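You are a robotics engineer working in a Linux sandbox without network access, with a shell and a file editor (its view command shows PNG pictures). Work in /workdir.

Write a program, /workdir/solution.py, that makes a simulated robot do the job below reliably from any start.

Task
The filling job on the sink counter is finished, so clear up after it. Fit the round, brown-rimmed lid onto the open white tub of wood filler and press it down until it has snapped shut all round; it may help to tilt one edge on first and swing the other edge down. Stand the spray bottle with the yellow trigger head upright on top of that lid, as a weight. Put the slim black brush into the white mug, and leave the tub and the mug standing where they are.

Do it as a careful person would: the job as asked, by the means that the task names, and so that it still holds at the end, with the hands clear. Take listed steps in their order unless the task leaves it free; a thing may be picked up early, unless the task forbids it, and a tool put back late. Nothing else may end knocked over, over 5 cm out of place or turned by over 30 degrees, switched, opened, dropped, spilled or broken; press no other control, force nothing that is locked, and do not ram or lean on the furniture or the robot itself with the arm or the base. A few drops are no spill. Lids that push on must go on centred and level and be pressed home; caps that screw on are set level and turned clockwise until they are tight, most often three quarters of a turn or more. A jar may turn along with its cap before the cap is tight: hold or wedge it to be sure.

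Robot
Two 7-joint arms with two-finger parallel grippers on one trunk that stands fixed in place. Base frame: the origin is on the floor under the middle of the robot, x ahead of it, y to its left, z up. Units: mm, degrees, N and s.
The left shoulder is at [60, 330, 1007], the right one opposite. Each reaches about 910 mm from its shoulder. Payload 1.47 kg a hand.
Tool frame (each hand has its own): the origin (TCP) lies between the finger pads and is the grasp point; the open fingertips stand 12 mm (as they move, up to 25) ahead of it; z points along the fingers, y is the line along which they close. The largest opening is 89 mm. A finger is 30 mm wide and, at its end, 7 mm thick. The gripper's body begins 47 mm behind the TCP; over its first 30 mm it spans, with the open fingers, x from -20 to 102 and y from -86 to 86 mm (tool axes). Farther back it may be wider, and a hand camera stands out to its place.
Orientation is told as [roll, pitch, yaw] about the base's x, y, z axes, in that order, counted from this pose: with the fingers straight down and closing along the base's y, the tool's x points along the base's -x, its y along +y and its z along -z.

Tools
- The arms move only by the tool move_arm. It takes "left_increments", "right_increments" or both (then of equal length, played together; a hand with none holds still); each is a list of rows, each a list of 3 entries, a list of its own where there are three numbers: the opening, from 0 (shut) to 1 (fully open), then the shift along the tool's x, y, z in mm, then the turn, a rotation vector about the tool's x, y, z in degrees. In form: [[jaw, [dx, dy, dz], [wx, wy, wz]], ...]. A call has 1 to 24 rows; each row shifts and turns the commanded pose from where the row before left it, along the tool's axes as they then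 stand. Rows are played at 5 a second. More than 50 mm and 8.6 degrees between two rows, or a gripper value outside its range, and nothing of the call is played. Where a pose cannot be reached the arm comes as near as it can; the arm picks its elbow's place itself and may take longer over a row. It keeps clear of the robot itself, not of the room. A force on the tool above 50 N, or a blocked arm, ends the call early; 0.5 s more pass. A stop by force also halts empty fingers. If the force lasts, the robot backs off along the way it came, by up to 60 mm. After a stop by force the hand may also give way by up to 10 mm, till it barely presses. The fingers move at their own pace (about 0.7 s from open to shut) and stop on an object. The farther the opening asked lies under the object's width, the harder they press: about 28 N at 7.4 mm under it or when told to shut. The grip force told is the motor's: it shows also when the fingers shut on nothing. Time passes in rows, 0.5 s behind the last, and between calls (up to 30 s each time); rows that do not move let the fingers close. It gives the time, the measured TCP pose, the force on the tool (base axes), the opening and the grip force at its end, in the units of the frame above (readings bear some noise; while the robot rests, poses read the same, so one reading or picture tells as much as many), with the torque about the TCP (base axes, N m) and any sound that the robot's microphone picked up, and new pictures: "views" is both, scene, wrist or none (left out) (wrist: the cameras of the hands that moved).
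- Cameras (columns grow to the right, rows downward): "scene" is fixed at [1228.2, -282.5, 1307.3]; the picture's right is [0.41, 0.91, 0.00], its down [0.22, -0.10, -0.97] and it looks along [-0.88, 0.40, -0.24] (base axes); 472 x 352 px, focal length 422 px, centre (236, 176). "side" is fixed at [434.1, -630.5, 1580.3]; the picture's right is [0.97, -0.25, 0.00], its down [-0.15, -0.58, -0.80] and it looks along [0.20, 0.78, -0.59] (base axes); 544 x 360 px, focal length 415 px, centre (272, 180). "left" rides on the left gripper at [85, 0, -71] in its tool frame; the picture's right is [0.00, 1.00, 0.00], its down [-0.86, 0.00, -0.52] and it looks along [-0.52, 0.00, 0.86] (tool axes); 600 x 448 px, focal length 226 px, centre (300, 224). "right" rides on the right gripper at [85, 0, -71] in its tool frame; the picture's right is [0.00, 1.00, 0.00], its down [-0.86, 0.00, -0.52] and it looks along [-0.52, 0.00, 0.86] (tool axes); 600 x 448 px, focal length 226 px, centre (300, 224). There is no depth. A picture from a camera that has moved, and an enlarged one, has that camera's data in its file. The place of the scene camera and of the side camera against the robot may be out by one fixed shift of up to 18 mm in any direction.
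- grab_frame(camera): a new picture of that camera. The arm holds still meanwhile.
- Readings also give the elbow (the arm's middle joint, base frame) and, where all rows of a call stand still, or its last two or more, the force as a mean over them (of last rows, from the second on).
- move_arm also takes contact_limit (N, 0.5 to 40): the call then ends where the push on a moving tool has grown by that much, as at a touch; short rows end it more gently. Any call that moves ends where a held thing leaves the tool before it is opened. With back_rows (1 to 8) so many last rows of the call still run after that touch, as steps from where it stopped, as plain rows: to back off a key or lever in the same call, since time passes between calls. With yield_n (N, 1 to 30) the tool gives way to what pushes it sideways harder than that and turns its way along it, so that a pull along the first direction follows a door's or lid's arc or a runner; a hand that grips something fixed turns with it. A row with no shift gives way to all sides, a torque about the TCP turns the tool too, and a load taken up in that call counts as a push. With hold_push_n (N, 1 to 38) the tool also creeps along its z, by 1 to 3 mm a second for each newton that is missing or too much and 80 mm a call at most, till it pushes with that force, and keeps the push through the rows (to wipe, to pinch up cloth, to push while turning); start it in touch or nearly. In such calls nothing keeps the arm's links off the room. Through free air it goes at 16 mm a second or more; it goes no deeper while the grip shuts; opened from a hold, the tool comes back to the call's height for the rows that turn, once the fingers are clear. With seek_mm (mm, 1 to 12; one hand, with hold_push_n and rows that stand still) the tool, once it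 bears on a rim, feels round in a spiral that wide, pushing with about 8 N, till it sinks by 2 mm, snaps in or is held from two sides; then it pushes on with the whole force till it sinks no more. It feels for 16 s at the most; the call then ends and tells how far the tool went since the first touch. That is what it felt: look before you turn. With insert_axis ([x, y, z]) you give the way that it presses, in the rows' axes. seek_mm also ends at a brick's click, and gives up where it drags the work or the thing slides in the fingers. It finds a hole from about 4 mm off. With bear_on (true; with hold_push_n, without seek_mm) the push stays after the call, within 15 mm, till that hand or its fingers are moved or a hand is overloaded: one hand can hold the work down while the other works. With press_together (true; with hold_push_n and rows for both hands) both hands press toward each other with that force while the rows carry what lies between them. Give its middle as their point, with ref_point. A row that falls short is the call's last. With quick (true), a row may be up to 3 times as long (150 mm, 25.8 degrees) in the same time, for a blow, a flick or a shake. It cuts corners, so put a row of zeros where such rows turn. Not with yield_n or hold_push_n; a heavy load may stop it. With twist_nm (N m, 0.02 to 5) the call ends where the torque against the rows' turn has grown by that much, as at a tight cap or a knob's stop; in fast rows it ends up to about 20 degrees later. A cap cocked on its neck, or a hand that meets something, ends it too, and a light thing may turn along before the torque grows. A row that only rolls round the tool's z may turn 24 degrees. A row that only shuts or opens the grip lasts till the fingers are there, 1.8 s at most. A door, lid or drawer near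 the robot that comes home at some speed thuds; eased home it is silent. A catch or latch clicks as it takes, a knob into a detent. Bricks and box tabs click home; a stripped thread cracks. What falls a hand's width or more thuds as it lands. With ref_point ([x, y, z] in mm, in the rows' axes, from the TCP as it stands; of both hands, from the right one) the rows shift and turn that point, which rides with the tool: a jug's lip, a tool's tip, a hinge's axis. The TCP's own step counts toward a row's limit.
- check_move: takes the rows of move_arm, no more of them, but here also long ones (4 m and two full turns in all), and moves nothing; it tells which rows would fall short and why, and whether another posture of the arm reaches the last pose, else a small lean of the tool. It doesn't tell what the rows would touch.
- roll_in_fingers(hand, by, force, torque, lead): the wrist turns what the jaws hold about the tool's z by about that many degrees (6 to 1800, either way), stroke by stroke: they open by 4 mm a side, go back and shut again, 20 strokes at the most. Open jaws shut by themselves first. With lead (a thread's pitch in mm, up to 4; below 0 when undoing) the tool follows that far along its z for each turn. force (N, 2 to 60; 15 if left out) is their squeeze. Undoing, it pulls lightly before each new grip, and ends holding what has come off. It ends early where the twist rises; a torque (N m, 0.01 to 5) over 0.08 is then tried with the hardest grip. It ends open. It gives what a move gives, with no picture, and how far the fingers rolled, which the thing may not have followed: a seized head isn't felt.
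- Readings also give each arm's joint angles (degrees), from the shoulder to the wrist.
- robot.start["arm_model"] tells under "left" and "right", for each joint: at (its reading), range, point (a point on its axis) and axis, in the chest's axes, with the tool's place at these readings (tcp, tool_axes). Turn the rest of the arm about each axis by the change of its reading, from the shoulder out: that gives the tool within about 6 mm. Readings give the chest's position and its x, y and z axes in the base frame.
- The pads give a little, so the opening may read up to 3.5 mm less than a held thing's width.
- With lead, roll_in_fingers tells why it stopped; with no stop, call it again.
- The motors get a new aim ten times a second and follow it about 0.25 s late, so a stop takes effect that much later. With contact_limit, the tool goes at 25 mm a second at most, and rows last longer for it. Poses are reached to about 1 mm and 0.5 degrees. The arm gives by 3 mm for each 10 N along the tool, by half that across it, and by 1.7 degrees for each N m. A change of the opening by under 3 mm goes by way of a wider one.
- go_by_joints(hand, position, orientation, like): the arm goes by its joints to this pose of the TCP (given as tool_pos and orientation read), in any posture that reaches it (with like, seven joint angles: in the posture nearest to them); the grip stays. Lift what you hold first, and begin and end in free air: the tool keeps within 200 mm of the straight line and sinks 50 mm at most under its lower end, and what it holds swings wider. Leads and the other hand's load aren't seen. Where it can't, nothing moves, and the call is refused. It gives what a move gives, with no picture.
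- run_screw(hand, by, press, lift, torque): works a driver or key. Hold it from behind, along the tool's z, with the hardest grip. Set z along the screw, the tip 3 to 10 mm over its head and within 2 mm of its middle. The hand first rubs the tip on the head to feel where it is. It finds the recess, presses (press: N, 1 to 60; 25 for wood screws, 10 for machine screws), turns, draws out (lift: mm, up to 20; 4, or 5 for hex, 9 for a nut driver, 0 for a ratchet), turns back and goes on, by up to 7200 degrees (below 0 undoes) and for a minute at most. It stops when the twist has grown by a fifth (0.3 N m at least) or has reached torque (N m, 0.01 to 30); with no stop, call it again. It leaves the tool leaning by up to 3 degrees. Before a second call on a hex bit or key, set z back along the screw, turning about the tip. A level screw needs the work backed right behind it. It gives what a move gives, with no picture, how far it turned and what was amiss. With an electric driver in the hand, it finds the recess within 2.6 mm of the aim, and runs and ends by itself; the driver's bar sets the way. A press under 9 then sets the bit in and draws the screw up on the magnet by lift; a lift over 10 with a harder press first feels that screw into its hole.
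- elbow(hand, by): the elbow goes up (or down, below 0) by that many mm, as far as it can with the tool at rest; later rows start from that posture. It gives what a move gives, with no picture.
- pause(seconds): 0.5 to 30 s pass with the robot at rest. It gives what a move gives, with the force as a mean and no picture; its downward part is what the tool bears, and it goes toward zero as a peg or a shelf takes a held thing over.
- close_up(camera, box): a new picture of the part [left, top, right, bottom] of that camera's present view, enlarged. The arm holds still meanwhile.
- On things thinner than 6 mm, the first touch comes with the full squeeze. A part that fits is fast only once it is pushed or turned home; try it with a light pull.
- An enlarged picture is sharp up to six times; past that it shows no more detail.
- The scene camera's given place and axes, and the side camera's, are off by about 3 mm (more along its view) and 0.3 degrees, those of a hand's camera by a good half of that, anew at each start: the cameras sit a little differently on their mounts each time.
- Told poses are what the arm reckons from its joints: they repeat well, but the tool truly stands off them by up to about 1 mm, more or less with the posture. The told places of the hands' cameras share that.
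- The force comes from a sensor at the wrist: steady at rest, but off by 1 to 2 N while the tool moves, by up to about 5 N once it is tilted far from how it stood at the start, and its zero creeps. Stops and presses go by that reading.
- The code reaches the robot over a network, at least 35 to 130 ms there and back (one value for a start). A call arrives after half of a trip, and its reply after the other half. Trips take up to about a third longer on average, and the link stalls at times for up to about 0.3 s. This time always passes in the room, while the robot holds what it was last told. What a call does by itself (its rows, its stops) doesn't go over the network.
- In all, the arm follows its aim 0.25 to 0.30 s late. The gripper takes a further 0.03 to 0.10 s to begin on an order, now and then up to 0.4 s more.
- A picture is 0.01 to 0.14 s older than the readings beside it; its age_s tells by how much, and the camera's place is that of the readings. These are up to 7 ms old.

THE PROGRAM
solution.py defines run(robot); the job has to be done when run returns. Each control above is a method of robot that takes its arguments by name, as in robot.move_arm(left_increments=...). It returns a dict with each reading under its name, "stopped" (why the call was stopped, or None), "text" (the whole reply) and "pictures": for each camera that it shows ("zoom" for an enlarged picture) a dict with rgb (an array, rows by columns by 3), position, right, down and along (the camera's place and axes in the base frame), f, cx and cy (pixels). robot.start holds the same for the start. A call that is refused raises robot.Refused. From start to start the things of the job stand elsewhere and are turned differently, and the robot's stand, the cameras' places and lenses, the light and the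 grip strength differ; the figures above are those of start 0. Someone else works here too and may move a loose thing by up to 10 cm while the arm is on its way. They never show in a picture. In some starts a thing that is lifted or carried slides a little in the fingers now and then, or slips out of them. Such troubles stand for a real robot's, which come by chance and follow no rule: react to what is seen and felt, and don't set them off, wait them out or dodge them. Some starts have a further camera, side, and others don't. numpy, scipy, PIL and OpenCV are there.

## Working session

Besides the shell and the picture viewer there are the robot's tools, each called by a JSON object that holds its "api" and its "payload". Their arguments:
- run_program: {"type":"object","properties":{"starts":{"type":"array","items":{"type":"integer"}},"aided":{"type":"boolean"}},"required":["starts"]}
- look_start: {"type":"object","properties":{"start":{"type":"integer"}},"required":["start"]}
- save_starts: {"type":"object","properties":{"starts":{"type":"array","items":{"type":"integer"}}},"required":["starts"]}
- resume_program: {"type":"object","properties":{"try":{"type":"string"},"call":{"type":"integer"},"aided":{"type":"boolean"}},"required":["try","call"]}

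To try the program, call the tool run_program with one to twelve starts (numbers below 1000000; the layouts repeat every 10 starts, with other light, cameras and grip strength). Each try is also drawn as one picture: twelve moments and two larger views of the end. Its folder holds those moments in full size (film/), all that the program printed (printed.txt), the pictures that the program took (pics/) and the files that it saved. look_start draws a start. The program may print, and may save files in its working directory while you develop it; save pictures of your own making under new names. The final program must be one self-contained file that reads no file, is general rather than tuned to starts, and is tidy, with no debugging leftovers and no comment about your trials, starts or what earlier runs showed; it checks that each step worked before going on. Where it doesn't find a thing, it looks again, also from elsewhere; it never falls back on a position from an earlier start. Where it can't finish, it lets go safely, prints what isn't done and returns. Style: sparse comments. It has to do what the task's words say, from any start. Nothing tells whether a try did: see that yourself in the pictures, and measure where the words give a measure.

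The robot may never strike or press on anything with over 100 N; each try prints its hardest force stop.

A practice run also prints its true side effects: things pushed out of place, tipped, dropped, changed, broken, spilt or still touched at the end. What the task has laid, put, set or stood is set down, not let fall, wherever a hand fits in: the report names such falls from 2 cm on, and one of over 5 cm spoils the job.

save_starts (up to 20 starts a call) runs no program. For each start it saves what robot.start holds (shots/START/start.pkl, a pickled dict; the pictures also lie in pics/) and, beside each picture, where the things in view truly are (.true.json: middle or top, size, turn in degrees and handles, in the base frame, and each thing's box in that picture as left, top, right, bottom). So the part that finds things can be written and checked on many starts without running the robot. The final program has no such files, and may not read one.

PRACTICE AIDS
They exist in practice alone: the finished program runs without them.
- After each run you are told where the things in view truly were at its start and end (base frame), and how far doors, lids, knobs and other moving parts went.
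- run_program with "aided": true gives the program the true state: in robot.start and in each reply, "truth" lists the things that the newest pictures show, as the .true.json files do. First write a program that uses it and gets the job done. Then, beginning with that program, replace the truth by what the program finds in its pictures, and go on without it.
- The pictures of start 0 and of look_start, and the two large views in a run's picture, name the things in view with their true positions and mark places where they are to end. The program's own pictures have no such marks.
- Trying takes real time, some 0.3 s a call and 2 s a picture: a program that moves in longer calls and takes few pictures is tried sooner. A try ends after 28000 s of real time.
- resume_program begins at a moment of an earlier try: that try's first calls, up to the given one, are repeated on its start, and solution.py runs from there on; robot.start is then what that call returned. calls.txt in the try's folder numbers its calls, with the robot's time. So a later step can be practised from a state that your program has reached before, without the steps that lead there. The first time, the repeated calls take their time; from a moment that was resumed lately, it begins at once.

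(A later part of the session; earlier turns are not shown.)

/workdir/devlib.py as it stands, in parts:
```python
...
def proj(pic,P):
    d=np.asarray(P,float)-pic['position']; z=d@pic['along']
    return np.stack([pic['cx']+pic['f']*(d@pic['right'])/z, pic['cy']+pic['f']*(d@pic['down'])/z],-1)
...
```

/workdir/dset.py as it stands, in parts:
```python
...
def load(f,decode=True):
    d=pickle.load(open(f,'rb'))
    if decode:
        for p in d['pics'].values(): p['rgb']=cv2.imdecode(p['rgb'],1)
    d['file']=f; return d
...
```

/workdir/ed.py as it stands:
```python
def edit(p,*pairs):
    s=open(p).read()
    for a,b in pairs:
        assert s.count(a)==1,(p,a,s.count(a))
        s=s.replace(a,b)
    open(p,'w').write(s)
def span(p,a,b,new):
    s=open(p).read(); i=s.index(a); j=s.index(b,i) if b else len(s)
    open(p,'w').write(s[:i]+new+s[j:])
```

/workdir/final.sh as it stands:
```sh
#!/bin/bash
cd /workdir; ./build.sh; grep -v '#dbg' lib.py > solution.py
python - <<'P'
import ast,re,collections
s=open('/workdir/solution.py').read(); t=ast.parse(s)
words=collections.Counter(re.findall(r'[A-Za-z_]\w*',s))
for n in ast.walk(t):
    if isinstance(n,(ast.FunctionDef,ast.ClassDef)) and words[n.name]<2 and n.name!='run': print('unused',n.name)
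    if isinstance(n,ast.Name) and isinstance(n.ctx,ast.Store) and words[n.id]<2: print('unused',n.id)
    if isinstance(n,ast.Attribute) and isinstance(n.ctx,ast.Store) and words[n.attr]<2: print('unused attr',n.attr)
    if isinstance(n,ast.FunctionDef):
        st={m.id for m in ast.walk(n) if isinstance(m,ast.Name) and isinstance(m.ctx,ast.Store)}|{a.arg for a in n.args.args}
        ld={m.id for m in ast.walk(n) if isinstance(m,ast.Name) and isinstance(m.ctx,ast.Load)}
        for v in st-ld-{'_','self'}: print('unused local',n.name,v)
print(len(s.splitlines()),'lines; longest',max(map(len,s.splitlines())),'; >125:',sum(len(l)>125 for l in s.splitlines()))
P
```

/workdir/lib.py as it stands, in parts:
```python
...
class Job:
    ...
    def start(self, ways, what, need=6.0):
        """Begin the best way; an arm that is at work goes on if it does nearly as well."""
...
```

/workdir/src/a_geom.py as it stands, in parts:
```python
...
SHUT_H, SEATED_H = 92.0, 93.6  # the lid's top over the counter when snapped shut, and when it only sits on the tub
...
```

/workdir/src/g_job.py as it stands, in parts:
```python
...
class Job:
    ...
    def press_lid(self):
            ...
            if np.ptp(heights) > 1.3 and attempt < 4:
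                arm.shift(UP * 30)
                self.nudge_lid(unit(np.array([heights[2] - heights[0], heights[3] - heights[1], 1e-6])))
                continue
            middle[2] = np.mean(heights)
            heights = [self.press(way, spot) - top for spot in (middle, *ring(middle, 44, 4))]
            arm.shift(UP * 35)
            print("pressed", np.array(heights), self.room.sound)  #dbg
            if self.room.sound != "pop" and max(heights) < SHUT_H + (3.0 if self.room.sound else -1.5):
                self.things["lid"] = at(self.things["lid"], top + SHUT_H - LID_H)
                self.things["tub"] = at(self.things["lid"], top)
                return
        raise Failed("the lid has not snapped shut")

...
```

```bash
cd /workdir; python - <<'P'
import pickle,glob
for run,looks in (('073_start134',(20,21,22,23,34,59)),('073_start124',None),('073_start54',None)):
    fs=sorted(glob.glob('runs/%s/look_*.pkl'%run))
    print(run)
    last=None
    for f in fs:
        d=pickle.load(open(f,'rb'))
        t=d['truth']
        s=[(k,{kk:vv for kk,vv in v.items() if kk in('centre','tilt','size','yaw')}) for k,v in t.items() if 'lid' in k or 'tub' in k or 'filler' in k]
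        s=str(s)
        if s!=last and '103' in s: print(f[-7:-4],s)
        last=s
print(t)
P
cat devworld.py | head -40
```

```text
073_start134
021 [('wood filler tub', {'centre': [420.0, -569.0, 990.0], 'size': [110.0, 110.0, 89.0], 'yaw': -90.0, 'tilt': 0}), ('lid', {'centre': [420.0, -569.0, 1034.0], 'size': [118.0, 118.0, 10.0], 'yaw': -115.0, 'tilt': 0})]
023 [('wood filler tub', {'centre': [420.0, -569.0, 990.0], 'size': [110.0, 110.0, 89.0], 'yaw': -90.0, 'tilt': 0}), ('lid', {'centre': [420.0, -568.0, 1034.0], 'size': [118.0, 118.0, 10.0], 'yaw': -115.0, 'tilt': 0})]
025 [('wood filler tub', {'centre': [421.0, -569.0, 990.0], 'size': [110.0, 110.0, 89.0], 'yaw': -90.0, 'tilt': 0}), ('lid', {'centre': [421.0, -568.0, 1034.0], 'size': [118.0, 118.0, 10.0], 'yaw': -116.0, 'tilt': 0})]
033 [('wood filler tub', {'centre': [422.0, -568.0, 990.0], 'size': [110.0, 110.0, 89.0], 'yaw': -90.0, 'tilt': 0}), ('lid', {'centre': [421.0, -568.0, 1034.0], 'size': [118.0, 118.0, 10.0], 'yaw': -116.0, 'tilt': 0})]
034 [('wood filler tub', {'centre': [422.0, -568.0, 990.0], 'size': [110.0, 110.0, 89.0], 'yaw': -90.0, 'tilt': 0}), ('lid', {'centre': [422.0, -568.0, 1034.0], 'size': [118.0, 118.0, 10.0], 'yaw': -117.0, 'tilt': 0})]
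073_start124
023 [('wood filler tub', {'centre': [420.0, -569.0, 990.0], 'size': [110.0, 110.0, 89.0], 'yaw': -90.0, 'tilt': 0}), ('lid', {'centre': [420.0, -569.0, 1034.0], 'size': [118.0, 118.0, 10.0], 'yaw': -115.0, 'tilt': 0})]
024 [('wood filler tub', {'centre': [423.0, -570.0, 990.0], 'size': [110.0, 110.0, 89.0], 'yaw': -90.0, 'tilt': 0}), ('lid', {'centre': [423.0, -570.0, 1033.0], 'size': [118.0, 118.0, 10.0], 'yaw': -115.0, 'tilt': 0})]
073_start54
021 [('wood filler tub', {'centre': [420.0, -569.0, 990.0], 'size': [110.0, 110.0, 89.0], 'yaw': -90.0, 'tilt': 0}), ('lid', {'centre': [420.0, -569.0, 1034.0], 'size': [118.0, 118.0, 10.0], 'yaw': -113.0, 'tilt': 0})]
022 [('wood filler tub', {'centre': [421.0, -569.0, 990.0], 'size': [110.0, 110.0, 89.0], 'yaw': -90.0, 'tilt': 0}), ('lid', {'centre': [421.0, -569.0, 1033.0], 'size': [118.0, 118.0, 10.0], 'yaw': -113.0, 'tilt': 0})]
{'wood filler tub': {'name': 'wood filler tub', 'centre': [421.0, -569.0, 990.0], 'size': [110.0, 110.0, 89.0], 'yaw': -90.0, 'tilt': 0, 'foot_top_z': [945.0, 1034.0]}, 'spray bottle of green cleaner': {'name': 'spray bottle of green cleaner', 'centre': [422.0, -569.0, 1157.0], 'size': [84.0, 82.0, 238.0], 'yaw': -95.0, 'tilt': 0, 'foot_top_z': [1038.0, 1276.0]}, 'lid': {'name': 'lid', 'centre': [421.0, -569.0, 1033.0], 'size': [118.0, 118.0, 10.0], 'yaw': -113.0, 'tilt': 0, 'foot_top_z': [1028.0, 1038.0]}, 'black detail brush': {'name': 'black detail brush', 'centre': [558.0, -489.0, 1008.0], 'size': [147.0, 23.0, 10.0], 'yaw': 59.0, 'tilt': 127, 'foot_top_z': [948.0, 1068.0]}, 'enamel mug': {'name': 'enamel mug', 'centre': [556.0, -518.0, 985.0], 'size': [118.0, 86.0, 80.0], 'yaw': -90.0, 'tilt': 0, 'foot_top_z': [945.0, 1025.0], 'handles': [[556.0, -575.0, 996.0]]}, 'spray trigger': {'name':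 'spray trigger', 'centre': [425.0, -540.0, 1289.0], 'handles': [[425.0, -537.0, 1277.0]], 'moves': 'turns', 'axis': [-1.0, 0.08, 0.0], 'pivot': [425.0, -544.0, 1315.0], 'now': -0.0, 'shut_open': [0.0, 18.0]}, 'spray head': {'name': 'spray head', 'centre': [423.0, -561.0, 1193.0], 'size': [65.0, 33.0, 284.0], 'yaw': -95.0, 'tilt': 0, 'foot_top_z': [1051.0, 1335.0]}}
from lib import *
CORN={0:(435,-319),1:(432,-385),2:(405,-359),3:(400,-355),4:(94,-535),5:(403,-356),6:(403,-354),7:(470,-357),8:(372,-390),9:(401,-356)}
BOT={0:(662,207),1:(617,182),2:(611,188),3:(572,175),4:(615,-320),5:(624,175),6:(630,169),7:(695,175),8:(590,138),9:(578,181)}
NAMES={'lid':'lid','tub':'wood filler tub','mug':'enamel mug','bottle':'spray bottle of green cleaner','brush':'black detail brush'}
def set_truth(room,T):
    for k,n in NAMES.items():
        if n in T:
            room.things[k]=at(T[n]['centre'],T[n]['foot_top_z'][0])
            if k=='mug': room.things[k]-=heading(T[n]['yaw'])*15
            if k=='brush': room.brush_axis=heading(T[n]['yaw']); room.things[k][2]=950; room.things[k]+=np.cross(UP,room.brush_axis)*6.8-room.brush_axis*3.5
def make(robot,T):
    room=Room(); b=np.array(T[NAMES['bottle']]['centre'][:2])
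    k=min(BOT,key=lambda k:length(b-BOT[k]))
    room.counter=Counter(at(CORN[k],945),-90.2 if k==4 else -45.2); set_truth(room,T)
    arms=[Arm(robot,room,h) for h in HANDS]; arms[0].other,arms[1].other=arms[1],arms[0]
    return room,arms
class Fake:
    def __init__(s,start): s.start=start
def park(arm):
    sg=1 if arm.hand=='left' else -1
    q,ok=arm.chain.solve(arm.posture[None],np.array([200,sg*480,1300.]),turn(UP,sg*30)@TOOL_DOWN,30)
    arm.posture=q[0]; p,R=arm.chain.forward(q)[:2]; arm.pos,arm.rot=p[0],R[0]; arm.aim=(p[0],R[0])
import devlib
np.set_printoptions(precision=1,suppress=True)
def tr(reply): return {t['name']:t for t in reply['truth']}
def ring(c,r,n=12): return np.array([c+heading(a)*r for a in np.arange(0,360,360/n)])
def snap(robot,P,r,label,cams=('scene','side'),names=('lid','tub')):
    for c in cams:
        if c in robot.start['pictures']:
            pic=robot.start['pictures'][c]; u=devlib.proj(pic,P); H,W=pic['rgb'].shape[:2]; s=pic['f']*r/((np.asarray(P)-pic['position'])@pic['along'])
            sx=min(s*W/H,W/2); sy=sx*H/W
            cx=np.clip(u[0],sx,W-sx); cy=np.clip(u[1],sy,H-sy)
            rep=robot.close_up(camera=c,box=[int(cx-sx),int(cy-sy),int(cx+sx),int(cy+sy)])
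    T=tr(rep)
    print(label,[(n,T[NAMES[n]]['centre'],T[NAMES[n]]['tilt'],T[NAMES[n]]['foot_top_z']) for n in names if NAMES[n] in T])
    return T
def extra(rep):
    return [l for l in rep['text'].split('\n') if not l.startswith(('left_','right_','clock','chest','left joints','right joints'))]
def rest(arm):
    sg=1 if arm.hand=='left' else -1
```

```bash
cd /workdir; cat sl.py; python sl.py 073_start134 21 22; ls -la pics/m.png
```

```text
import sys
from dset import *
run=glob.glob('/workdir/runs/'+sys.argv[1])[0]; ims=[]
for n in sys.argv[2:]:
    d=load(run+'/look_%03d.pkl'%int(n))
    print(n,{k:(t['centre'],t['tilt']) for k,t in d['truth'].items() if k in NAMES.values()},{h:(a['pos'],a['opening']) for h,a in d['arms'].items()})
    for c in ('scene','side','right','left'):
        im=cv2.resize(d['pics'][c]['rgb'],(400,300),interpolation=cv2.INTER_AREA) if c in d['pics'] else np.zeros((300,400,3),np.uint8)
        cv2.putText(im,n+' '+c,(3,14),0,.5,(255,255,0)); ims.append(im)
sheet(ims,4)
21 {'wood filler tub': ([420.0, -569.0, 990.0], 0), 'spray bottle of green cleaner': ([615.0, -320.0, 1064.0], 0), 'lid': ([420.0, -569.0, 1034.0], 0), 'black detail brush': ([438.0, -374.0, 949.0], 1), 'enamel mug': ([560.0, -524.0, 985.0], 0)} {'right': (array([ 418.7, -569.2, 1108. ]), 0.0), 'left': (array([ 175.3,   96.7, 1376. ]), 88.7)}
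22 {'wood filler tub': ([420.0, -569.0, 990.0], 0), 'spray bottle of green cleaner': ([615.0, -320.0, 1064.0], 0), 'lid': ([420.0, -569.0, 1034.0], 0), 'black detail brush': ([438.0, -374.0, 949.0], 1), 'enamel mug': ([560.0, -524.0, 985.0], 0)} {'right': (array([ 420.6, -570.2, 1106.9]), 0.0), 'left': (array([ 175.3,   96.7, 1376. ]), 88.7)}
-rw-r--r-- 1 agent agent 1149992 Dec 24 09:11 pics/m.png
```

```bash
cd /workdir; cat > solution.py <<'P'
import sys
sys.path.insert(0,'/workdir')
import numpy as np
from PIL import Image
def run(robot):
    def T(rep):
        t={t['name']:t for t in rep.get('truth') or []}
        return [(n,t[n]['centre'],t[n]['tilt'],t[n]['foot_top_z']) for n in ('lid','wood filler tub') if n in t]
    print(robot.start['text'][:1500])
    r=robot.pause(seconds=.5)
    print(r['text'][:1500])
    r=robot.grab_frame(camera='scene'); print(T(r))
    import devlib
    for c in ('scene','side','left'):
        try: pic=robot.grab_frame(camera=c)['pictures'][c]
        except robot.Refused: continue
        P=np.array([420,-569,1030.]); u=devlib.proj(pic,P); H,W=pic['rgb'].shape[:2]; s=pic['f']*70/((P-pic['position'])@pic['along'])
        sx=max(s,W/12); sy=sx*H/W
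        rep=robot.close_up(camera=c,box=[int(u[0]-sx),int(u[1]-sy),int(u[0]+sx),int(u[1]+sy)])
        print(T(rep))
P

```

```text
(no output)
```

{"api": "resume_program", "payload": {"try": "073_start134", "call": 150, "aided": true}}

```text
start 134: the program ran to its end; ended at 200 s after 8 calls; force stops 0; side effects: none; picture: runs/074_start134/film.png
truly, at the start (base frame, mm): wood filler tub middle [420.0, -569.0, 990.0], turned -90.0 degrees; spray bottle of green cleaner middle [615.0, -320.0, 1064.0], turned -90.0 degrees; lid middle [260.0, -559.0, 950.0], turned -90.0 degrees; black detail brush middle [438.0, -374.0, 949.0], turned 101.0 degrees; enamel mug middle [560.0, -524.0, 985.0], turned -90.0 degrees; spray head middle [615.0, -313.0, 1100.0], turned -90.0 degrees; spray trigger middle [615.0, -291.0, 1196.0], turned to -0.0 degrees (shut 0.0, open 18.0)
truly, at the end (base frame, mm): wood filler tub middle [420.0, -569.0, 990.0], turned -90.0 degrees; spray bottle of green cleaner middle [615.0, -320.0, 1064.0], turned -90.0 degrees; lid middle [420.0, -569.0, 1034.0], turned -115.0 degrees; black detail brush middle [438.0, -374.0, 949.0], turned 101.0 degrees; enamel mug middle [560.0, -524.0, 985.0], turned -90.0 degrees; spray head middle [615.0, -313.0, 1100.0], turned -90.0 degrees; spray trigger middle [615.0, -291.0, 1196.0], turned to -0.0 degrees (shut 0.0, open 18.0); swing spout middle [520.0, -878.0, 1069.0], turned to 0.0 degrees (shut -35.0, open 70.0); hot tap middle [599.0, -851.0, 999.0], turned to 0.0 degrees (shut 0.0, open 85.0)
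truly, parts that move: spray trigger turns from 0 (shut) to 18 (open) degrees: -0 at the start, -0 to -0 on the way, -0 at the end; swing spout turns from -35 (shut) to 70 (open) degrees: 0 at the start, 0 to 0 on the way, 0 at the end; hot tap turns from 0 (shut) to 85 (open) degrees: 0 at the start, 0 to 0 on the way, 0 at the end; cold tap turns from 0 (shut) to 85 (open) degrees: 0 at the start, 0 to 0 on the way, 0 at the end
clock: 198.3
left_tool_pos: [175.6, 96.3, 1376.2]
left_orientation: [-0.1, -44.4, -63.6]
left_ft_force: [0.3, 0.2, 0.1]
left_moment: [-0.01, 0.07, -0.04]
left_opening: 88.7
left_grasp_force: 0.2
left_joint angles: [115.0, -53.7, -7.9, 101.8, -35.9, 94.3, -150.2]
left_elbow: [152.9, 513.1, 1222.9]
right_tool_pos: [420.5, -526.5, 1082.5]
right_orientation: [0.0, 0.0, -33.6]
right_ft_force: [0.0, 0.1, -0.3]
right_moment: [-0.04, -0.02, 0.0]
right_opening: 0.0
right_grasp_force: 21.6
right_joint angles: [77.2, -65.5, -55.1, 106.4, -53.9, 112.6, -127.6]
right_elbow: [45.9, -586.9, 1156.0]
right joints allow a turn about the tool's z of: [340.0, -60.0]
chest position: [0.2, 0.0, 1007.0]
chest axes: [[1.0, 0.0, 0.0], [0.0, 1.0, 0.0], [0.0, 0.0, 1.0]]
heard: snap
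clock: 199.3
left_tool_pos: [175.6, 96.4, 1376.2]
left_orientation: [-0.1, -44.4, -63.6]
left_ft_force: [0.4, 0.0, 0.3]
left_mean force: [0.18, 0.02, 0.2]
left_moment: [0.05, 0.08, -0.03]
left_opening: 88.7
left_grasp_force: 0.0
left_joint angles: [115.0, -53.7, -7.8, 101.8, -35.9, 94.3, -150.2]
left_elbow: [153.0, 512.9, 1222.0]
right_tool_pos: [420.5, -526.1, 1082.6]
right_orientation: [-0.1, -0.1, -33.6]
right_ft_force: [0.0, 0.0, -0.1]
right_mean force: [-0.07, 0.17, -0.18]
right_moment: [-0.02, -0.01, 0.01]
right_opening: 0.0
right_grasp_force: 21.0
right_joint angles: [77.2, -65.5, -55.1, 106.4, -53.9, 112.5, -127.6]
right_elbow: [45.9, -586.9, 1156.0]
chest position: [0.2, 0.0, 1007.0]
chest axes: [[1.0, 0.0, 0.0], [0.0, 1.0, 0.0], [0.0, 0.0, 1.0]]
[('lid', [420.0, -569.0, 1034.0], 0, [1030.0, 1039.0]), ('wood filler tub', [420.0, -569.0, 990.0], 0, [945.0, 1034.0])]
[('lid', [420.0, -569.0, 1034.0], 0, [1030.0, 1039.0]), ('wood filler tub', [420.0, -569.0, 990.0], 0, [945.0, 1034.0])]
[('lid', [420.0, -569.0, 1034.0], 0, [1030.0, 1039.0]), ('wood filler tub', [420.0, -569.0, 990.0], 0, [945.0, 1034.0])]
[('lid', [420.0, -569.0, 1034.0], 0, [1030.0, 1039.0]), ('wood filler tub', [420.0, -569.0, 990.0], 0, [945.0, 1034.0])]
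```

```bash
cd /workdir; python - <<'P'
import pickle,glob
for run in sorted(glob.glob('runs/07[23]_*')):
    fs=sorted(glob.glob('%s/look_*.pkl'%run))
    last=None; out=[]
    for f in fs:
        d=pickle.load(open(f,'rb'))
        t=d['truth'].get('lid')
        if not t or t['centre'][2]<1020 or t['centre'][2]>1040: continue
        s=(t['centre'][2],t['foot_top_z'],t['tilt'])
        if s!=last: out.append((f[-7:-4],)+s)
        last=s
    print(run[5:],out)
P
ls runs/074_start134/pics; python - <<'P'
import cv2,glob,numpy as np
fs=sorted(glob.glob('/workdir/runs/074_start134/pics/*zoom*.png'))
print(fs)
ims=[cv2.resize(cv2.imread(f),(600,450)) for f in fs]
cv2.imwrite('/workdir/pics/m.png',np.hstack(ims))
P
```

```text
072_start120 [('019', 1034.0, [1030.0, 1039.0], 0), ('020', 1033.0, [1028.0, 1038.0], 0)]
072_start121 [('019', 1034.0, [1030.0, 1039.0], 0), ('020', 1033.0, [1028.0, 1038.0], 0)]
072_start122 [('019', 1034.0, [1030.0, 1039.0], 0), ('020', 1033.0, [1028.0, 1038.0], 0)]
072_start123 [('019', 1037.0, [1028.0, 1046.0], 3), ('020', 1034.0, [1030.0, 1039.0], 0), ('025', 1033.0, [1028.0, 1038.0], 0)]
072_start124 [('027', 1034.0, [1030.0, 1039.0], 0), ('028', 1033.0, [1028.0, 1038.0], 0)]
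072_start125 [('019', 1034.0, [1030.0, 1039.0], 0), ('020', 1033.0, [1028.0, 1038.0], 0)]
072_start126 [('019', 1034.0, [1030.0, 1039.0], 0), ('020', 1033.0, [1028.0, 1038.0], 0)]
072_start127 [('023', 1034.0, [1030.0, 1039.0], 0), ('024', 1033.0, [1028.0, 1038.0], 0)]
072_start128 [('019', 1034.0, [1030.0, 1039.0], 0), ('020', 1033.0, [1028.0, 1038.0], 0)]
072_start129 [('019', 1037.0, [1028.0, 1046.0], 3), ('020', 1034.0, [1030.0, 1039.0], 0), ('023', 1033.0, [1028.0, 1038.0], 0)]
073_start124 [('023', 1034.0, [1030.0, 1039.0], 0), ('024', 1033.0, [1028.0, 1038.0], 0)]
073_start130 [('021', 1034.0, [1030.0, 1039.0], 0), ('022', 1033.0, [1028.0, 1038.0], 0)]
073_start131 [('019', 1037.0, [1027.0, 1047.0], 4), ('020', 1034.0, [1030.0, 1039.0], 0), ('025', 1033.0, [1028.0, 1038.0], 0)]
073_start132 [('019', 1034.0, [1030.0, 1039.0], 0), ('022', 1033.0, [1028.0, 1038.0], 0)]
073_start133 [('019', 1037.0, [1027.0, 1048.0], 4), ('020', 1034.0, [1030.0, 1039.0], 0), ('025', 1033.0, [1028.0, 1038.0], 0)]
073_start134 [('021', 1034.0, [1030.0, 1039.0], 0)]
073_start135 [('021', 1034.0, [1030.0, 1039.0], 0), ('022', 1033.0, [1028.0, 1038.0], 0)]
073_start136 [('021', 1034.0, [1030.0, 1039.0], 0), ('022', 1033.0, [1028.0, 1038.0], 0)]
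073_start137 [('019', 1034.0, [1030.0, 1039.0], 0), ('020', 1033.0, [1028.0, 1038.0], 0)]
073_start138 [('021', 1034.0, [1030.0, 1039.0], 0), ('022', 1033.0, [1028.0, 1038.0], 0)]
073_start139 [('019', 1037.0, [1028.0, 1046.0], 3), ('020', 1034.0, [1030.0, 1039.0], 0), ('025', 1033.0, [1028.0, 1038.0], 0)]
073_start54 [('021', 1034.0, [1030.0, 1039.0], 0), ('022', 1033.0, [1028.0, 1038.0], 0)]
170_scene.json
170_scene.png
171_scene.json
171_scene.png
172_zoom.json
172_zoom.png
173_side.json
173_side.png
174_zoom.json
174_zoom.png
175_left.json
175_left.png
176_zoom.json
176_zoom.png
['/workdir/runs/074_start134/pics/172_zoom.png', '/workdir/runs/074_start134/pics/174_zoom.png', '/workdir/runs/074_start134/pics/176_zoom.png']
```

View /workdir/pics/m.png

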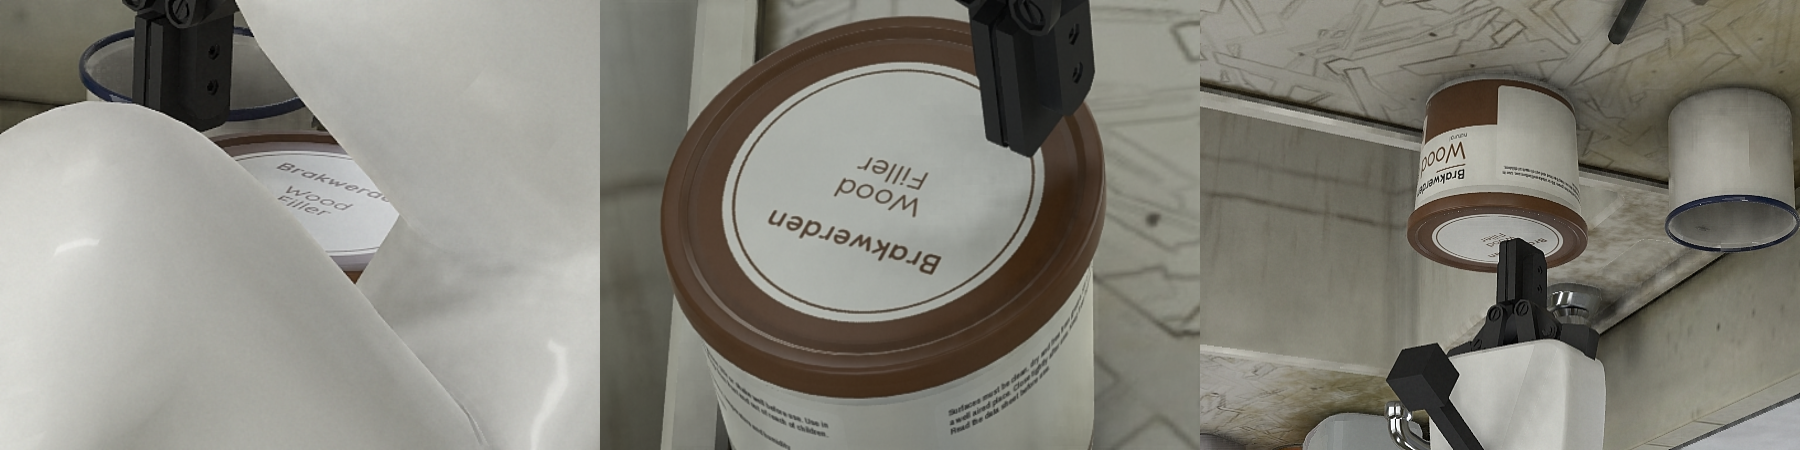

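```bash
cd /workdir; cat > solution.py <<'P'
import sys
sys.path.insert(0,'/workdir')
import numpy as np
def run(robot):
    def T():
        rep=robot.grab_frame(camera='side' )
        t={t['name']:t for t in rep.get('truth') or []}
        return [(t[n]['centre'],t[n]['tilt'],t[n]['foot_top_z']) for n in ('lid',) if n in t]
    def show(r,l=''):
        print(l,r['right_tool_pos'],r['right_ft_force'],r['stopped'],r['text'].partition('heard:')[2][:20].strip(),T())
    show(robot.start,'start')
    r=robot.pause(seconds=.5); show(r)
    z=r['right_tool_pos'][2]
    r=robot.move_arm(right_increments=[[0,[0,0,(z-1067)/4],[0,0,0]]]*4); show(r)
    for i in range(16):
        r=robot.move_arm(right_increments=[[0,[0,0,1.0],[0,0,0]],[0,[0,0,0],[0,0,0]]]); show(r,i)
        if r['right_ft_force'][2]>40: break
    r=robot.move_arm(right_increments=[[0,[0,0,-5],[0,0,0]]]*5); show(r,'up')
P
grep -n "" runs/073_start124/log.txt | sed -n 20,40p | cut -c1-200
```

```text
20:counter [  96.2 -534.4  944.8] -90.3
21:  141s #63 L13 lid 16 [ 339.1 -399.8  944.8] moved 12 merit 1.03 sc0/89 ri77/83 le92/97 err [ 0.1  1.2 -0.5] 0.1s
22:  141s #66 L14 lid 130 [ 339.2 -399.7  944.8] moved 12 merit 1.04 sc0/91 ri79/83 le92/97 err [ 0.2  1.3 -0.5] 0.4s
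23:  141s #69 L15 lid 16 [ 339.1 -399.7  944.8] moved 0 merit 1.04 sc0/91 ri79/83 le92/97 err [ 0.1  1.3 -0.5] 0.1s
24:  146s #74 L16 lid 16 [ 339.5 -400.1  944.8] moved 1 merit 0.86 sc0/63 ri70/79 le73/81 err [-0.5  0.9 -0.5] 0.1s
25:  150s #80 L17 lid 16 [ 337.7 -390.2  944.8] moved 2 merit 1.04 sc0/77 ri78/85 le92/100 err [-0.3  0.8 -0.5] 0.1s
26:  168s #92 L18 lid 16 [ 338.2 -391.   944.8] moved 1 merit 1.69 sc97/100 ri81/100 le74/83 err [ 0.2  0.  -0.5] 0.1s
27:  171s #96 L19 lid 16 [ 338.1 -390.9  944.8] moved 1 merit 1.31 sc81/83 ri77/100 le44/57 err [ 0.1  0.1 -0.5] 0.1s
28:  180s #103 L20 held_lid True [   0.3   -0.8   62.8    2.8  420.1 -568.9] sc32/75,86/100 ri44/60,66/66 le0/0,77/86 rel err [-0.2 -0.7 -0.4] true rel [  0.   0. 208.] tilt 1
29:  182s #107 L21 held_lid True [   0.    -0.9   62.5    2.7  420.2 -569.2] sc31/75,86/100 ri50/60,83/96 le0/0,28/34 rel err [ 0.4  0.7 -0.7] true rel [  0.  -1. 142.] tilt 1
30:  192s #114 L22 held_lid True [   0.5   -0.7   61.7    2.5  420.5 -569.5] sc24/75,68/100 ri31/58,75/88 le15/16,32/38 rel err [-1.   2.2  0. ] true rel [  1.  -2. 101.] tilt 11
31:  206s #125 L23 lid 16 [ 419.5 -567.4 1027.3] moved 2 merit 1.08 sc43/74 ri52/88 le90/100 err [-0.5  1.6 -2. ] 0.1s
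32:>> 227s #137 rim [93.7 93.7 94.1 93.9]
33:    heard 139  snap
34:>> 259s #158 pressed [92.1 91.9 92.2 92.2 92. ] snap
35:  265s #164 L24 lid 16 [ 422.6 -569.2 1027.3] moved 4 merit 1.36 sc45/74 ri83/100 le89/100 err [-0.4  0.8 -1. ] 0.1s
36:  265s #167 L25 bottle 16 [ 616.4 -319.5  944.8] moved 0 merit 0.36 sc7/100 ri15/19 le67/100 err [ 1.4  0.5 -0.2] 0.2s
37:  265s #170 L26 bottle 130 [ 616.7 -319.5  944.8] moved 1 merit 0.34 sc7/100 ri15/19 le65/100 err [ 1.7  0.5 -0.2] 1.3s
38:  265s #173 L27 bottle 16 [ 616.4 -319.4  944.8] moved 0 merit 0.36 sc7/100 ri15/19 le67/100 err [ 1.4  0.6 -0.2] 0.1s
39:  265s #176 L28 mug 16 [ 560.3 -508.4  944.8] moved 0 merit 1.69 sc73/78 ri84/100 le95/100 err [ 0.3  0.6 -0.2] 0.1s
40:  285s #188 L29 bottle 16 [ 614.8 -318.3  944.8] moved 2 merit 0.80 sc0/0 ri75/100 le64/100 err [-0.2  1.7 -0.2] 0.1s
```

{"api": "resume_program", "payload": {"try": "073_start134", "call": 145, "aided": true}}

```text
start 134: the program ran to its end; ended at 210 s after 39 calls; force stops 0; side effects: none; picture: runs/075_start134/film.png
truly, at the start (base frame, mm): wood filler tub middle [420.0, -569.0, 990.0], turned -90.0 degrees; spray bottle of green cleaner middle [615.0, -320.0, 1064.0], turned -90.0 degrees; lid middle [260.0, -559.0, 950.0], turned -90.0 degrees; black detail brush middle [438.0, -374.0, 949.0], turned 101.0 degrees; enamel mug middle [560.0, -524.0, 985.0], turned -90.0 degrees; spray head middle [615.0, -313.0, 1100.0], turned -90.0 degrees; spray trigger middle [615.0, -291.0, 1196.0], turned to -0.0 degrees (shut 0.0, open 18.0)
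truly, at the end (base frame, mm): wood filler tub middle [420.0, -569.0, 990.0], turned -90.0 degrees; spray bottle of green cleaner middle [615.0, -320.0, 1064.0], turned -90.0 degrees; lid middle [420.0, -569.0, 1034.0], turned -115.0 degrees; black detail brush middle [438.0, -374.0, 949.0], turned 101.0 degrees; enamel mug middle [560.0, -524.0, 985.0], turned -90.0 degrees; swing spout middle [520.0, -878.0, 1069.0], turned to 0.0 degrees (shut -35.0, open 70.0); hot tap middle [599.0, -851.0, 999.0], turned to 0.0 degrees (shut 0.0, open 85.0); spray head middle [615.0, -313.0, 1100.0], turned -90.0 degrees; spray trigger middle [615.0, -291.0, 1196.0], turned to -0.0 degrees (shut 0.0, open 18.0); cold tap middle [599.0, -953.0, 999.0], turned to 0.0 degrees (shut 0.0, open 85.0)
truly, parts that move: spray trigger turns from 0 (shut) to 18 (open) degrees: -0 at the start, -0 to -0 on the way, -0 at the end; swing spout turns from -35 (shut) to 70 (open) degrees: 0 at the start, 0 to 0 on the way, 0 at the end; hot tap turns from 0 (shut) to 85 (open) degrees: 0 at the start, 0 to 0 on the way, 0 at the end; cold tap turns from 0 (shut) to 85 (open) degrees: 0 at the start, 0 to 0 on the way, 0 at the end
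start [465.1, -570.2, 1080.0] [0.0, -0.2, -0.6] None  [([420.0, -569.0, 1034.0], 0, [1030.0, 1039.0])]
 [464.6, -569.8, 1079.7] [-0.2, -0.1, -0.5] None  [([420.0, -569.0, 1034.0], 0, [1030.0, 1039.0])]
 [464.5, -570.2, 1066.4] [0.0, -0.3, -0.6] None  [([420.0, -569.0, 1034.0], 0, [1030.0, 1039.0])]
0 [464.6, -570.2, 1065.4] [0.1, -0.7, -0.2] None  [([420.0, -569.0, 1034.0], 0, [1030.0, 1039.0])]
1 [464.6, -570.2, 1065.4] [0.2, -0.3, -0.2] None  [([420.0, -569.0, 1034.0], 0, [1030.0, 1039.0])]
2 [464.7, -570.0, 1065.0] [0.1, -0.3, 1.5] None  [([420.0, -569.0, 1035.0], 0, [1029.0, 1040.0])]
3 [464.8, -569.7, 1064.9] [0.0, -0.5, 3.8] None  [([420.0, -569.0, 1035.0], 1, [1029.0, 1040.0])]
4 [464.9, -569.6, 1064.8] [0.1, -0.6, 5.5] None  [([420.0, -569.0, 1035.0], 1, [1029.0, 1040.0])]
5 [464.9, -569.6, 1064.4] [0.1, -1.0, 6.6] None  [([420.0, -569.0, 1034.0], 1, [1029.0, 1040.0])]
6 [465.0, -569.5, 1064.4] [0.0, -1.1, 7.1] None  [([420.0, -569.0, 1034.0], 1, [1028.0, 1040.0])]
7 [465.0, -569.4, 1064.0] [-0.1, -1.5, 8.7] None  [([420.0, -568.0, 1034.0], 1, [1028.0, 1041.0])]
8 [465.0, -569.1, 1063.6] [-0.3, -1.7, 10.6] None  [([420.0, -568.0, 1034.0], 1, [1027.0, 1040.0])]
9 [465.0, -569.1, 1063.5] [-0.4, -2.2, 12.5] None  [([420.0, -568.0, 1034.0], 1, [1027.0, 1040.0])]
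10 [465.0, -569.0, 1063.5] [-0.5, -2.2, 12.6] None  [([420.0, -568.0, 1034.0], 1, [1027.0, 1040.0])]
11 [465.0, -569.0, 1063.5] [-0.6, -2.5, 14.2] None  [([420.0, -568.0, 1034.0], 1, [1027.0, 1040.0])]
12 [465.1, -568.9, 1063.4] [-0.6, -2.4, 16.1] None  [([420.0, -568.0, 1034.0], 1, [1027.0, 1040.0])]
13 [465.0, -569.0, 1063.4] [0.4, -0.9, 17.5] None  [([420.0, -568.0, 1034.0], 1, [1027.0, 1040.0])]
14 [465.0, -568.9, 1063.3] [-0.8, -2.5, 19.3] None  [([420.0, -568.0, 1034.0], 1, [1027.0, 1040.0])]
15 [465.0, -568.9, 1063.3] [0.4, -0.9, 20.8] None  [([420.0, -568.0, 1034.0], 1, [1027.0, 1040.0])]
up [464.8, -569.7, 1076.0] [-0.1, -0.2, -0.3] None  [([420.0, -569.0, 1034.0], 0, [1030.0, 1039.0])]
```

```bash
cd /workdir; cat > solution.py <<'P'
import sys
sys.path.insert(0,'/workdir')
import numpy as np
from scipy.spatial.transform import Rotation
def run(robot):
    def T():
        rep=robot.grab_frame(camera='side' )
        t={t['name']:t for t in rep.get('truth') or []}
        return [(t[n]['centre'],t[n]['tilt'],t[n]['foot_top_z']) for n in ('lid',) if n in t]
    def show(r,l=''):
        print(l,r['right_tool_pos'],r['right_ft_force'],r['stopped'],r['text'].partition('heard:')[2][:20].strip(),T())
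    show(robot.start,'start')
    r=robot.pause(seconds=.5); show(r)
    r=robot.move_arm(right_increments=[[0,[0,0,-5],[0,0,0]]]*3); show(r,'up')
    R=Rotation.from_euler('xyz',r['right_orientation'],degrees=True).as_matrix()@np.diag([-1,1,-1.])
    for spot in ([420,-569,1067],[464,-569,1067]):
        d=R.T@(np.array(spot)-r['right_tool_pos'])
        r=robot.move_arm(right_increments=[[0,[d[0]/2,d[1]/2,0],[0,0,0]]]*2+[[0,[0,0,d[2]/3],[0,0,0]]]*3); show(r)
        for i in range(12):
            r=robot.move_arm(right_increments=[[0,[0,0,3.0 if i<9 else 1.5],[0,0,0]],[0,[0,0,0],[0,0,0]]]); show(r,i)
            if r['right_ft_force'][2]>42: break
        r=robot.move_arm(right_increments=[[0,[0,0,-8],[0,0,0]]]*5); show(r,'up')
P
```

```text
(no output)
```

{"api": "resume_program", "payload": {"try": "073_start134", "call": 149, "aided": true}}

```text
start 134: the program ran to its end; ended at 226 s after 51 calls; force stops 0; side effects: none; picture: runs/076_start134/film.png
truly, at the start (base frame, mm): wood filler tub middle [420.0, -569.0, 990.0], turned -90.0 degrees; spray bottle of green cleaner middle [615.0, -320.0, 1064.0], turned -90.0 degrees; lid middle [260.0, -559.0, 950.0], turned -90.0 degrees; black detail brush middle [438.0, -374.0, 949.0], turned 101.0 degrees; enamel mug middle [560.0, -524.0, 985.0], turned -90.0 degrees; spray head middle [615.0, -313.0, 1100.0], turned -90.0 degrees; spray trigger middle [615.0, -291.0, 1196.0], turned to -0.0 degrees (shut 0.0, open 18.0)
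truly, at the end (base frame, mm): wood filler tub middle [420.0, -569.0, 990.0], turned -90.0 degrees; spray bottle of green cleaner middle [615.0, -320.0, 1064.0], turned -90.0 degrees; lid middle [420.0, -568.0, 1034.0], turned -115.0 degrees; black detail brush middle [438.0, -374.0, 949.0], turned 101.0 degrees; enamel mug middle [560.0, -524.0, 985.0], turned -90.0 degrees; swing spout middle [520.0, -878.0, 1069.0], turned to 0.0 degrees (shut -35.0, open 70.0); spray head middle [615.0, -313.0, 1100.0], turned -90.0 degrees; hot tap middle [599.0, -851.0, 999.0], turned to 0.0 degrees (shut 0.0, open 85.0); spray trigger middle [615.0, -291.0, 1196.0], turned to -0.0 degrees (shut 0.0, open 18.0); cold tap middle [599.0, -953.0, 999.0], turned to 0.0 degrees (shut 0.0, open 85.0)
truly, parts that move: spray trigger turns from 0 (shut) to 18 (open) degrees: -0 at the start, -0 to -0 on the way, -0 at the end; swing spout turns from -35 (shut) to 70 (open) degrees: 0 at the start, 0 to 0 on the way, 0 at the end; hot tap turns from 0 (shut) to 85 (open) degrees: 0 at the start, 0 to 0 on the way, 0 at the end; cold tap turns from 0 (shut) to 85 (open) degrees: 0 at the start, 0 to 0 on the way, 0 at the end
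9.0])]
 [420.9, -525.8, 1065.0] [0.1, -0.3, 0.1] None  [([420.0, -569.0, 1034.0], 0, [1030.0, 1039.0])]
up [420.4, -526.2, 1080.1] [-0.1, -0.4, -0.4] None snap [([420.0, -569.0, 1034.0], 0, [1030.0, 1039.0])]
 [420.1, -569.5, 1066.7] [0.0, -0.3, -0.8] None  [([420.0, -569.0, 1034.0], 0, [1030.0, 1039.0])]
0 [420.0, -569.0, 1064.9] [0.1, 0.2, 2.3] None  [([420.0, -569.0, 1034.0], 0, [1030.0, 1039.0])]
1 [420.0, -568.9, 1064.7] [-0.2, -0.9, 7.0] None  [([420.0, -569.0, 1034.0], 0, [1030.0, 1039.0])]
2 [419.9, -568.9, 1064.6] [-0.8, -1.3, 12.5] None  [([420.0, -569.0, 1034.0], 0, [1030.0, 1039.0])]
3 [419.9, -568.9, 1064.5] [-1.2, -1.8, 17.9] None  [([420.0, -569.0, 1034.0], 0, [1030.0, 1039.0])]
4 [419.9, -568.9, 1064.4] [-2.2, -2.1, 23.6] None  [([420.0, -569.0, 1034.0], 0, [1030.0, 1039.0])]
5 [419.8, -568.9, 1064.4] [-2.8, -2.4, 28.7] None  [([420.0, -569.0, 1034.0], 0, [1030.0, 1039.0])]
6 [419.7, -568.9, 1064.4] [-3.8, -2.6, 34.0] None  [([420.0, -569.0, 1034.0], 0, [1030.0, 1039.0])]
7 [419.7, -568.9, 1064.4] [-4.4, -3.1, 39.2] None  [([420.0, -569.0, 1034.0], 0, [1030.0, 1039.0])]
8 [419.7, -568.9, 1064.4] [-5.2, -3.9, 44.4] None  [([420.0, -569.0, 1034.0], 0, [1030.0, 1039.0])]
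up [420.2, -568.4, 1079.3] [-0.1, -0.4, -0.5] None  [([420.0, -569.0, 1034.0], 0, [1030.0, 1039.0])]
 [463.9, -569.4, 1067.4] [0.0, -0.2, 0.0] None  [([420.0, -569.0, 1034.0], 0, [1030.0, 1039.0])]
0 [463.8, -569.4, 1064.9] [-0.2, -0.4, 2.5] None  [([420.0, -569.0, 1034.0], 0, [1030.0, 1039.0])]
1 [463.8, -569.3, 1064.8] [-0.8, -1.1, 7.3] None  [([420.0, -569.0, 1034.0], 0, [1030.0, 1039.0])]
2 [463.8, -569.3, 1064.7] [-1.3, -1.8, 12.4] None  [([420.0, -569.0, 1034.0], 0, [1030.0, 1039.0])]
3 [463.7, -569.3, 1064.6] [-1.9, -2.0, 16.1] None  [([420.0, -569.0, 1034.0], 0, [1030.0, 1039.0])]
4 [463.7, -569.3, 1064.5] [-2.6, -2.2, 21.0] None  [([420.0, -569.0, 1034.0], 0, [1030.0, 1039.0])]
5 [463.7, -569.2, 1064.5] [-3.4, -2.6, 26.4] None  [([420.0, -568.0, 1034.0], 0, [1030.0, 1039.0])]
6 [463.7, -569.2, 1064.4] [-4.0, -3.1, 31.4] None  [([420.0, -568.0, 1034.0], 0, [1030.0, 1039.0])]
7 [463.7, -569.2, 1064.4] [-4.6, -3.7, 36.6] None  [([420.0, -568.0, 1034.0], 0, [1029.0, 1039.0])]
8 [463.7, -569.2, 1064.4] [-4.1, -4.7, 42.0] None  [([420.0, -568.0, 1034.0], 0, [1029.0, 1039.0])]
9 [463.8, -569.0, 1064.5] [-4.8, -5.1, 45.5] None  [([420.0, -568.0, 1034.0], 0, [1029.0, 1039.0])]
up [463.8, -569.4, 1078.7] [-0.1, -0.2, -0.5] None  [([420.0, -568.0, 1034.0], 0, [1030.0, 1039.0])]
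```

```bash
cd /workdir; rm -rf src_bak8; cp -r src src_bak8; python - <<'P'
from ed import *
edit('src/g_job.py',('''            if self.room.sound != "pop" and max(heights) < SHUT_H + (3.0 if self.room.sound else -1.5):
''','''            highest = {"snap": SHUT_H + 4.0, None: SHUT_H - 1.5, "pop": -np.inf}[self.room.sound]
            if max(heights) < highest and np.ptp(heights) < 2:
'''))
P
./final.sh; sed -n 40,400p src/a_geom.py
```

```text
2039 lines; longest 134 ; >125: 17

def unit(v):
    v = np.asarray(v, float)
    return v / np.linalg.norm(v, axis=-1, keepdims=True)


def length(v):
    return float(np.linalg.norm(v))


def at(xy, z):
    return np.array([xy[0], xy[1], z], float)


def heading(degrees):
    return np.array([math.cos(math.radians(degrees)), math.sin(math.radians(degrees)), 0.0])


def ring(middle, radius, count=12):
    return np.array([middle + heading(a) * radius for a in np.arange(count) * 360 / count])


def azimuth(v):
    return math.degrees(math.atan2(v[1], v[0]))


def turn(axis, degrees):
    return Rotation.from_rotvec(unit(axis) * math.radians(degrees)).as_matrix()


def tool_axes(z, x):
    z = unit(z)
    x = unit(x - z * np.dot(x, z))
    return np.stack([x, np.cross(z, x), z], 1)


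def orientation(rot):
    """Roll, pitch and yaw of the tool, as the robot counts them."""
    m = rot @ TOOL_DOWN
    yaw = math.atan2(m[1, 0], m[0, 0])
    m = turn(UP, -math.degrees(yaw)) @ m
    return np.degrees([math.atan2(-m[1, 2], m[1, 1]), math.atan2(-m[2, 0], m[0, 0]), yaw]).tolist()


def angle_between(ra, rb):
    return math.degrees(Rotation.from_matrix(ra.T @ rb).magnitude())


def between(a, b, step, degrees):
    """Poses on the straight way from pose a (left out) to pose b."""
    spin = Rotation.from_matrix(a[1].T @ b[1]).as_rotvec()
    n = max(1, math.ceil(length(b[0] - a[0]) / step), math.ceil(math.degrees(length(spin)) / degrees))
    return [(a[0] + (b[0] - a[0]) * i / n, a[1] @ Rotation.from_rotvec(spin * i / n).as_matrix())
            for i in range(1, n + 1)]


def tip_reach(opening):
    """How far the fingertips stand ahead of the TCP."""
    return float(np.interp(opening, [0, 22, 44, 67, 89], [24.8, 25.3, 23.9, 19.9, 12.7]))


def box_points(lo, hi, spacing):
    axes = [np.linspace(a, b, max(2, math.ceil((b - a) / spacing) + 1)) for a, b in zip(lo, hi)]
    grid = np.stack(np.meshgrid(*axes), -1).reshape(-1, 3)
    return grid[(np.isclose(grid, lo) | np.isclose(grid, hi)).any(1)]


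@functools.lru_cache(None)
def hand_points(opening):
    """Points on the hand's body and on its fingers, in the tool frame."""
    half, tip = opening / 2, tip_reach(opening)
    body = [box_points((-26, -54, -75), (30, 54, -42), 22), box_points((-34, -55, -150), (37, 55, -95), 36),
            box_points((-56, -20, -117), (-36, 20, -74), 45), box_points((76, -19, -98), (112, 19, -60), 20),
            [[55, 0, -110]]]
    fingers = []
    for side in (-1, 1):
        flip = np.array([1, side, 1])
        body.append(box_points((-7, half + 12, tip - 76), (7, 54 + 0.38 * opening, tip - 62), 25) * flip)
        body.append(box_points((-14, half, tip - 60), (14, half + 18, tip - 38), 30) * flip)
        fingers.append(box_points((-15, half, tip - 32), (15, half + 14, tip - 13), 20) * flip)
        fingers.append(box_points((-15, half, tip - 0.1), (15, half + 7, tip), 15)[::2] * flip)
    return np.vstack(body), np.vstack(fingers)


def hand_solids(opening):
    """The hand's convex parts, in the tool frame."""
    half, tip = opening / 2, tip_reach(opening)
    parts = [box_points((-28, -55, -70), (30, 55, -45), 200), box_points((-34, -55, -165), (37, 55, -70), 200),
             box_points((40, -19, -115), (112, 19, -66), 200)]
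    for flip in ([1, 1, 1], [1, -1, 1]):
        parts.append(np.vstack([box_points((-16, half - 1, tip), (16, half + 8, tip + 1), 200),
                                box_points((-16, half - 1, tip - 45), (16, half + 16, tip - 13), 200)]) * flip)
        parts.append(np.vstack([box_points((-16, half - 1, tip - 60), (16, half + 20, tip - 32), 200),
                                box_points((-9, 40, -75), (9, 58 + 0.38 * opening, tip - 60), 200)]) * flip)
    return parts


def spin_matrices(axis, angles):
    k = np.cross(np.eye(3), axis)
    return np.eye(3) + np.sin(angles)[:, None, None] * k + (1 - np.cos(angles))[:, None, None] * (k @ k)


class Chain:
    """Kinematics of one arm, for many postures at once (radians)."""

    RADII = np.array([68, 62, 62, 66, 58, 56, 54, 66, 42, 42, 46])

    def __init__(self, start, hand):
        model = start["arm_model"][hand]
        origin, axes = np.array(start["chest position"]), np.array(start["chest axes"])
        self.zero = np.radians(model["at"])
        self.low, self.high = np.radians(model["range"]).T
        self.points = origin + np.array(model["point"]) @ axes
        self.axes = unit(np.array(model["axis"]) @ axes)
        self.tcp = origin + np.array(model["tcp"]) @ axes
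        self.tool = Rotation.from_matrix((np.array(model["tool_axes"]) @ axes).T).as_matrix()
        self.shoulder = self.points[0]
        self.low[3] = math.radians(35)  # the arm is stretched a little below this

    def seeds(self, random, count):
        middle, spread = np.radians([[0, 10, 0, 90, 0, 45, 0], [90, 45, 70, 30, 160, 100, 160]])
        return middle + spread * random.uniform(-1, 1, (count, 7))

    def forward(self, q):
        rot, shift = np.broadcast_to(np.eye(3), (len(q), 3, 3)), np.zeros((len(q), 3))
        points, axes = [], []
        for i in range(7):
            points.append(rot @ self.points[i] + shift)
            axes.append(rot @ self.axes[i])
            rot = rot @ spin_matrices(self.axes[i], q[:, i] - self.zero[i])
            shift = points[-1] - rot @ self.points[i]
        return rot @ self.tcp + shift, rot @ self.tool, np.stack(points, 1), np.stack(axes, 1)

    def solve(self, q, pos, rot, steps):
        """Least joint motion from the postures q to the poses; gives postures and which got there."""
        for step in range(steps + 1):
            tcp, tool, points, axes = self.forward(q)
            error = np.hstack([(pos - tcp) / 300, Rotation.from_matrix(rot @ tool.transpose(0, 2, 1)).as_rotvec()])
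            size = np.linalg.norm(error, axis=1)
            if step == steps or size.max() < 0.001:
                return q, size < 0.006
            jac = np.concatenate([np.cross(axes, tcp[:, None] - points) / 300, axes], 2)
            error *= np.minimum(1, 0.5 / np.maximum(size, 1e-9))[:, None]
            gain = np.linalg.solve(jac.transpose(0, 2, 1) @ jac + 0.002 * np.eye(6), error[..., None])
            q = np.clip(q + (jac @ gain)[..., 0], self.low + 0.03, self.high - 0.03)

    def slack(self, q):
        return np.degrees(np.minimum(q - self.low, self.high - q).min(-1))

    def balls(self, q):
        """Centres of balls (RADII) that cover the links, and the tool's poses."""
        tcp, tool, points, axes = self.forward(q)
        shoulder, upper, elbow, wrist = points[:, 1], points[:, 2], points[:, 3], points[:, 5]
        bend = wrist + axes[:, 4] * np.sum((elbow - wrist) * axes[:, 4], 1, keepdims=True)
        centres = [shoulder, shoulder * 0.6 + upper * 0.4, shoulder * 0.25 + upper * 0.75, elbow]
        centres += [bend + (wrist - bend) * t for t in (0.2, 0.47, 0.74, 1.0)]
        centres += [tcp - tool[:, :, 2] * back for back in (175, 210, 250)]
        return np.stack(centres, 1), tcp, tool
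```

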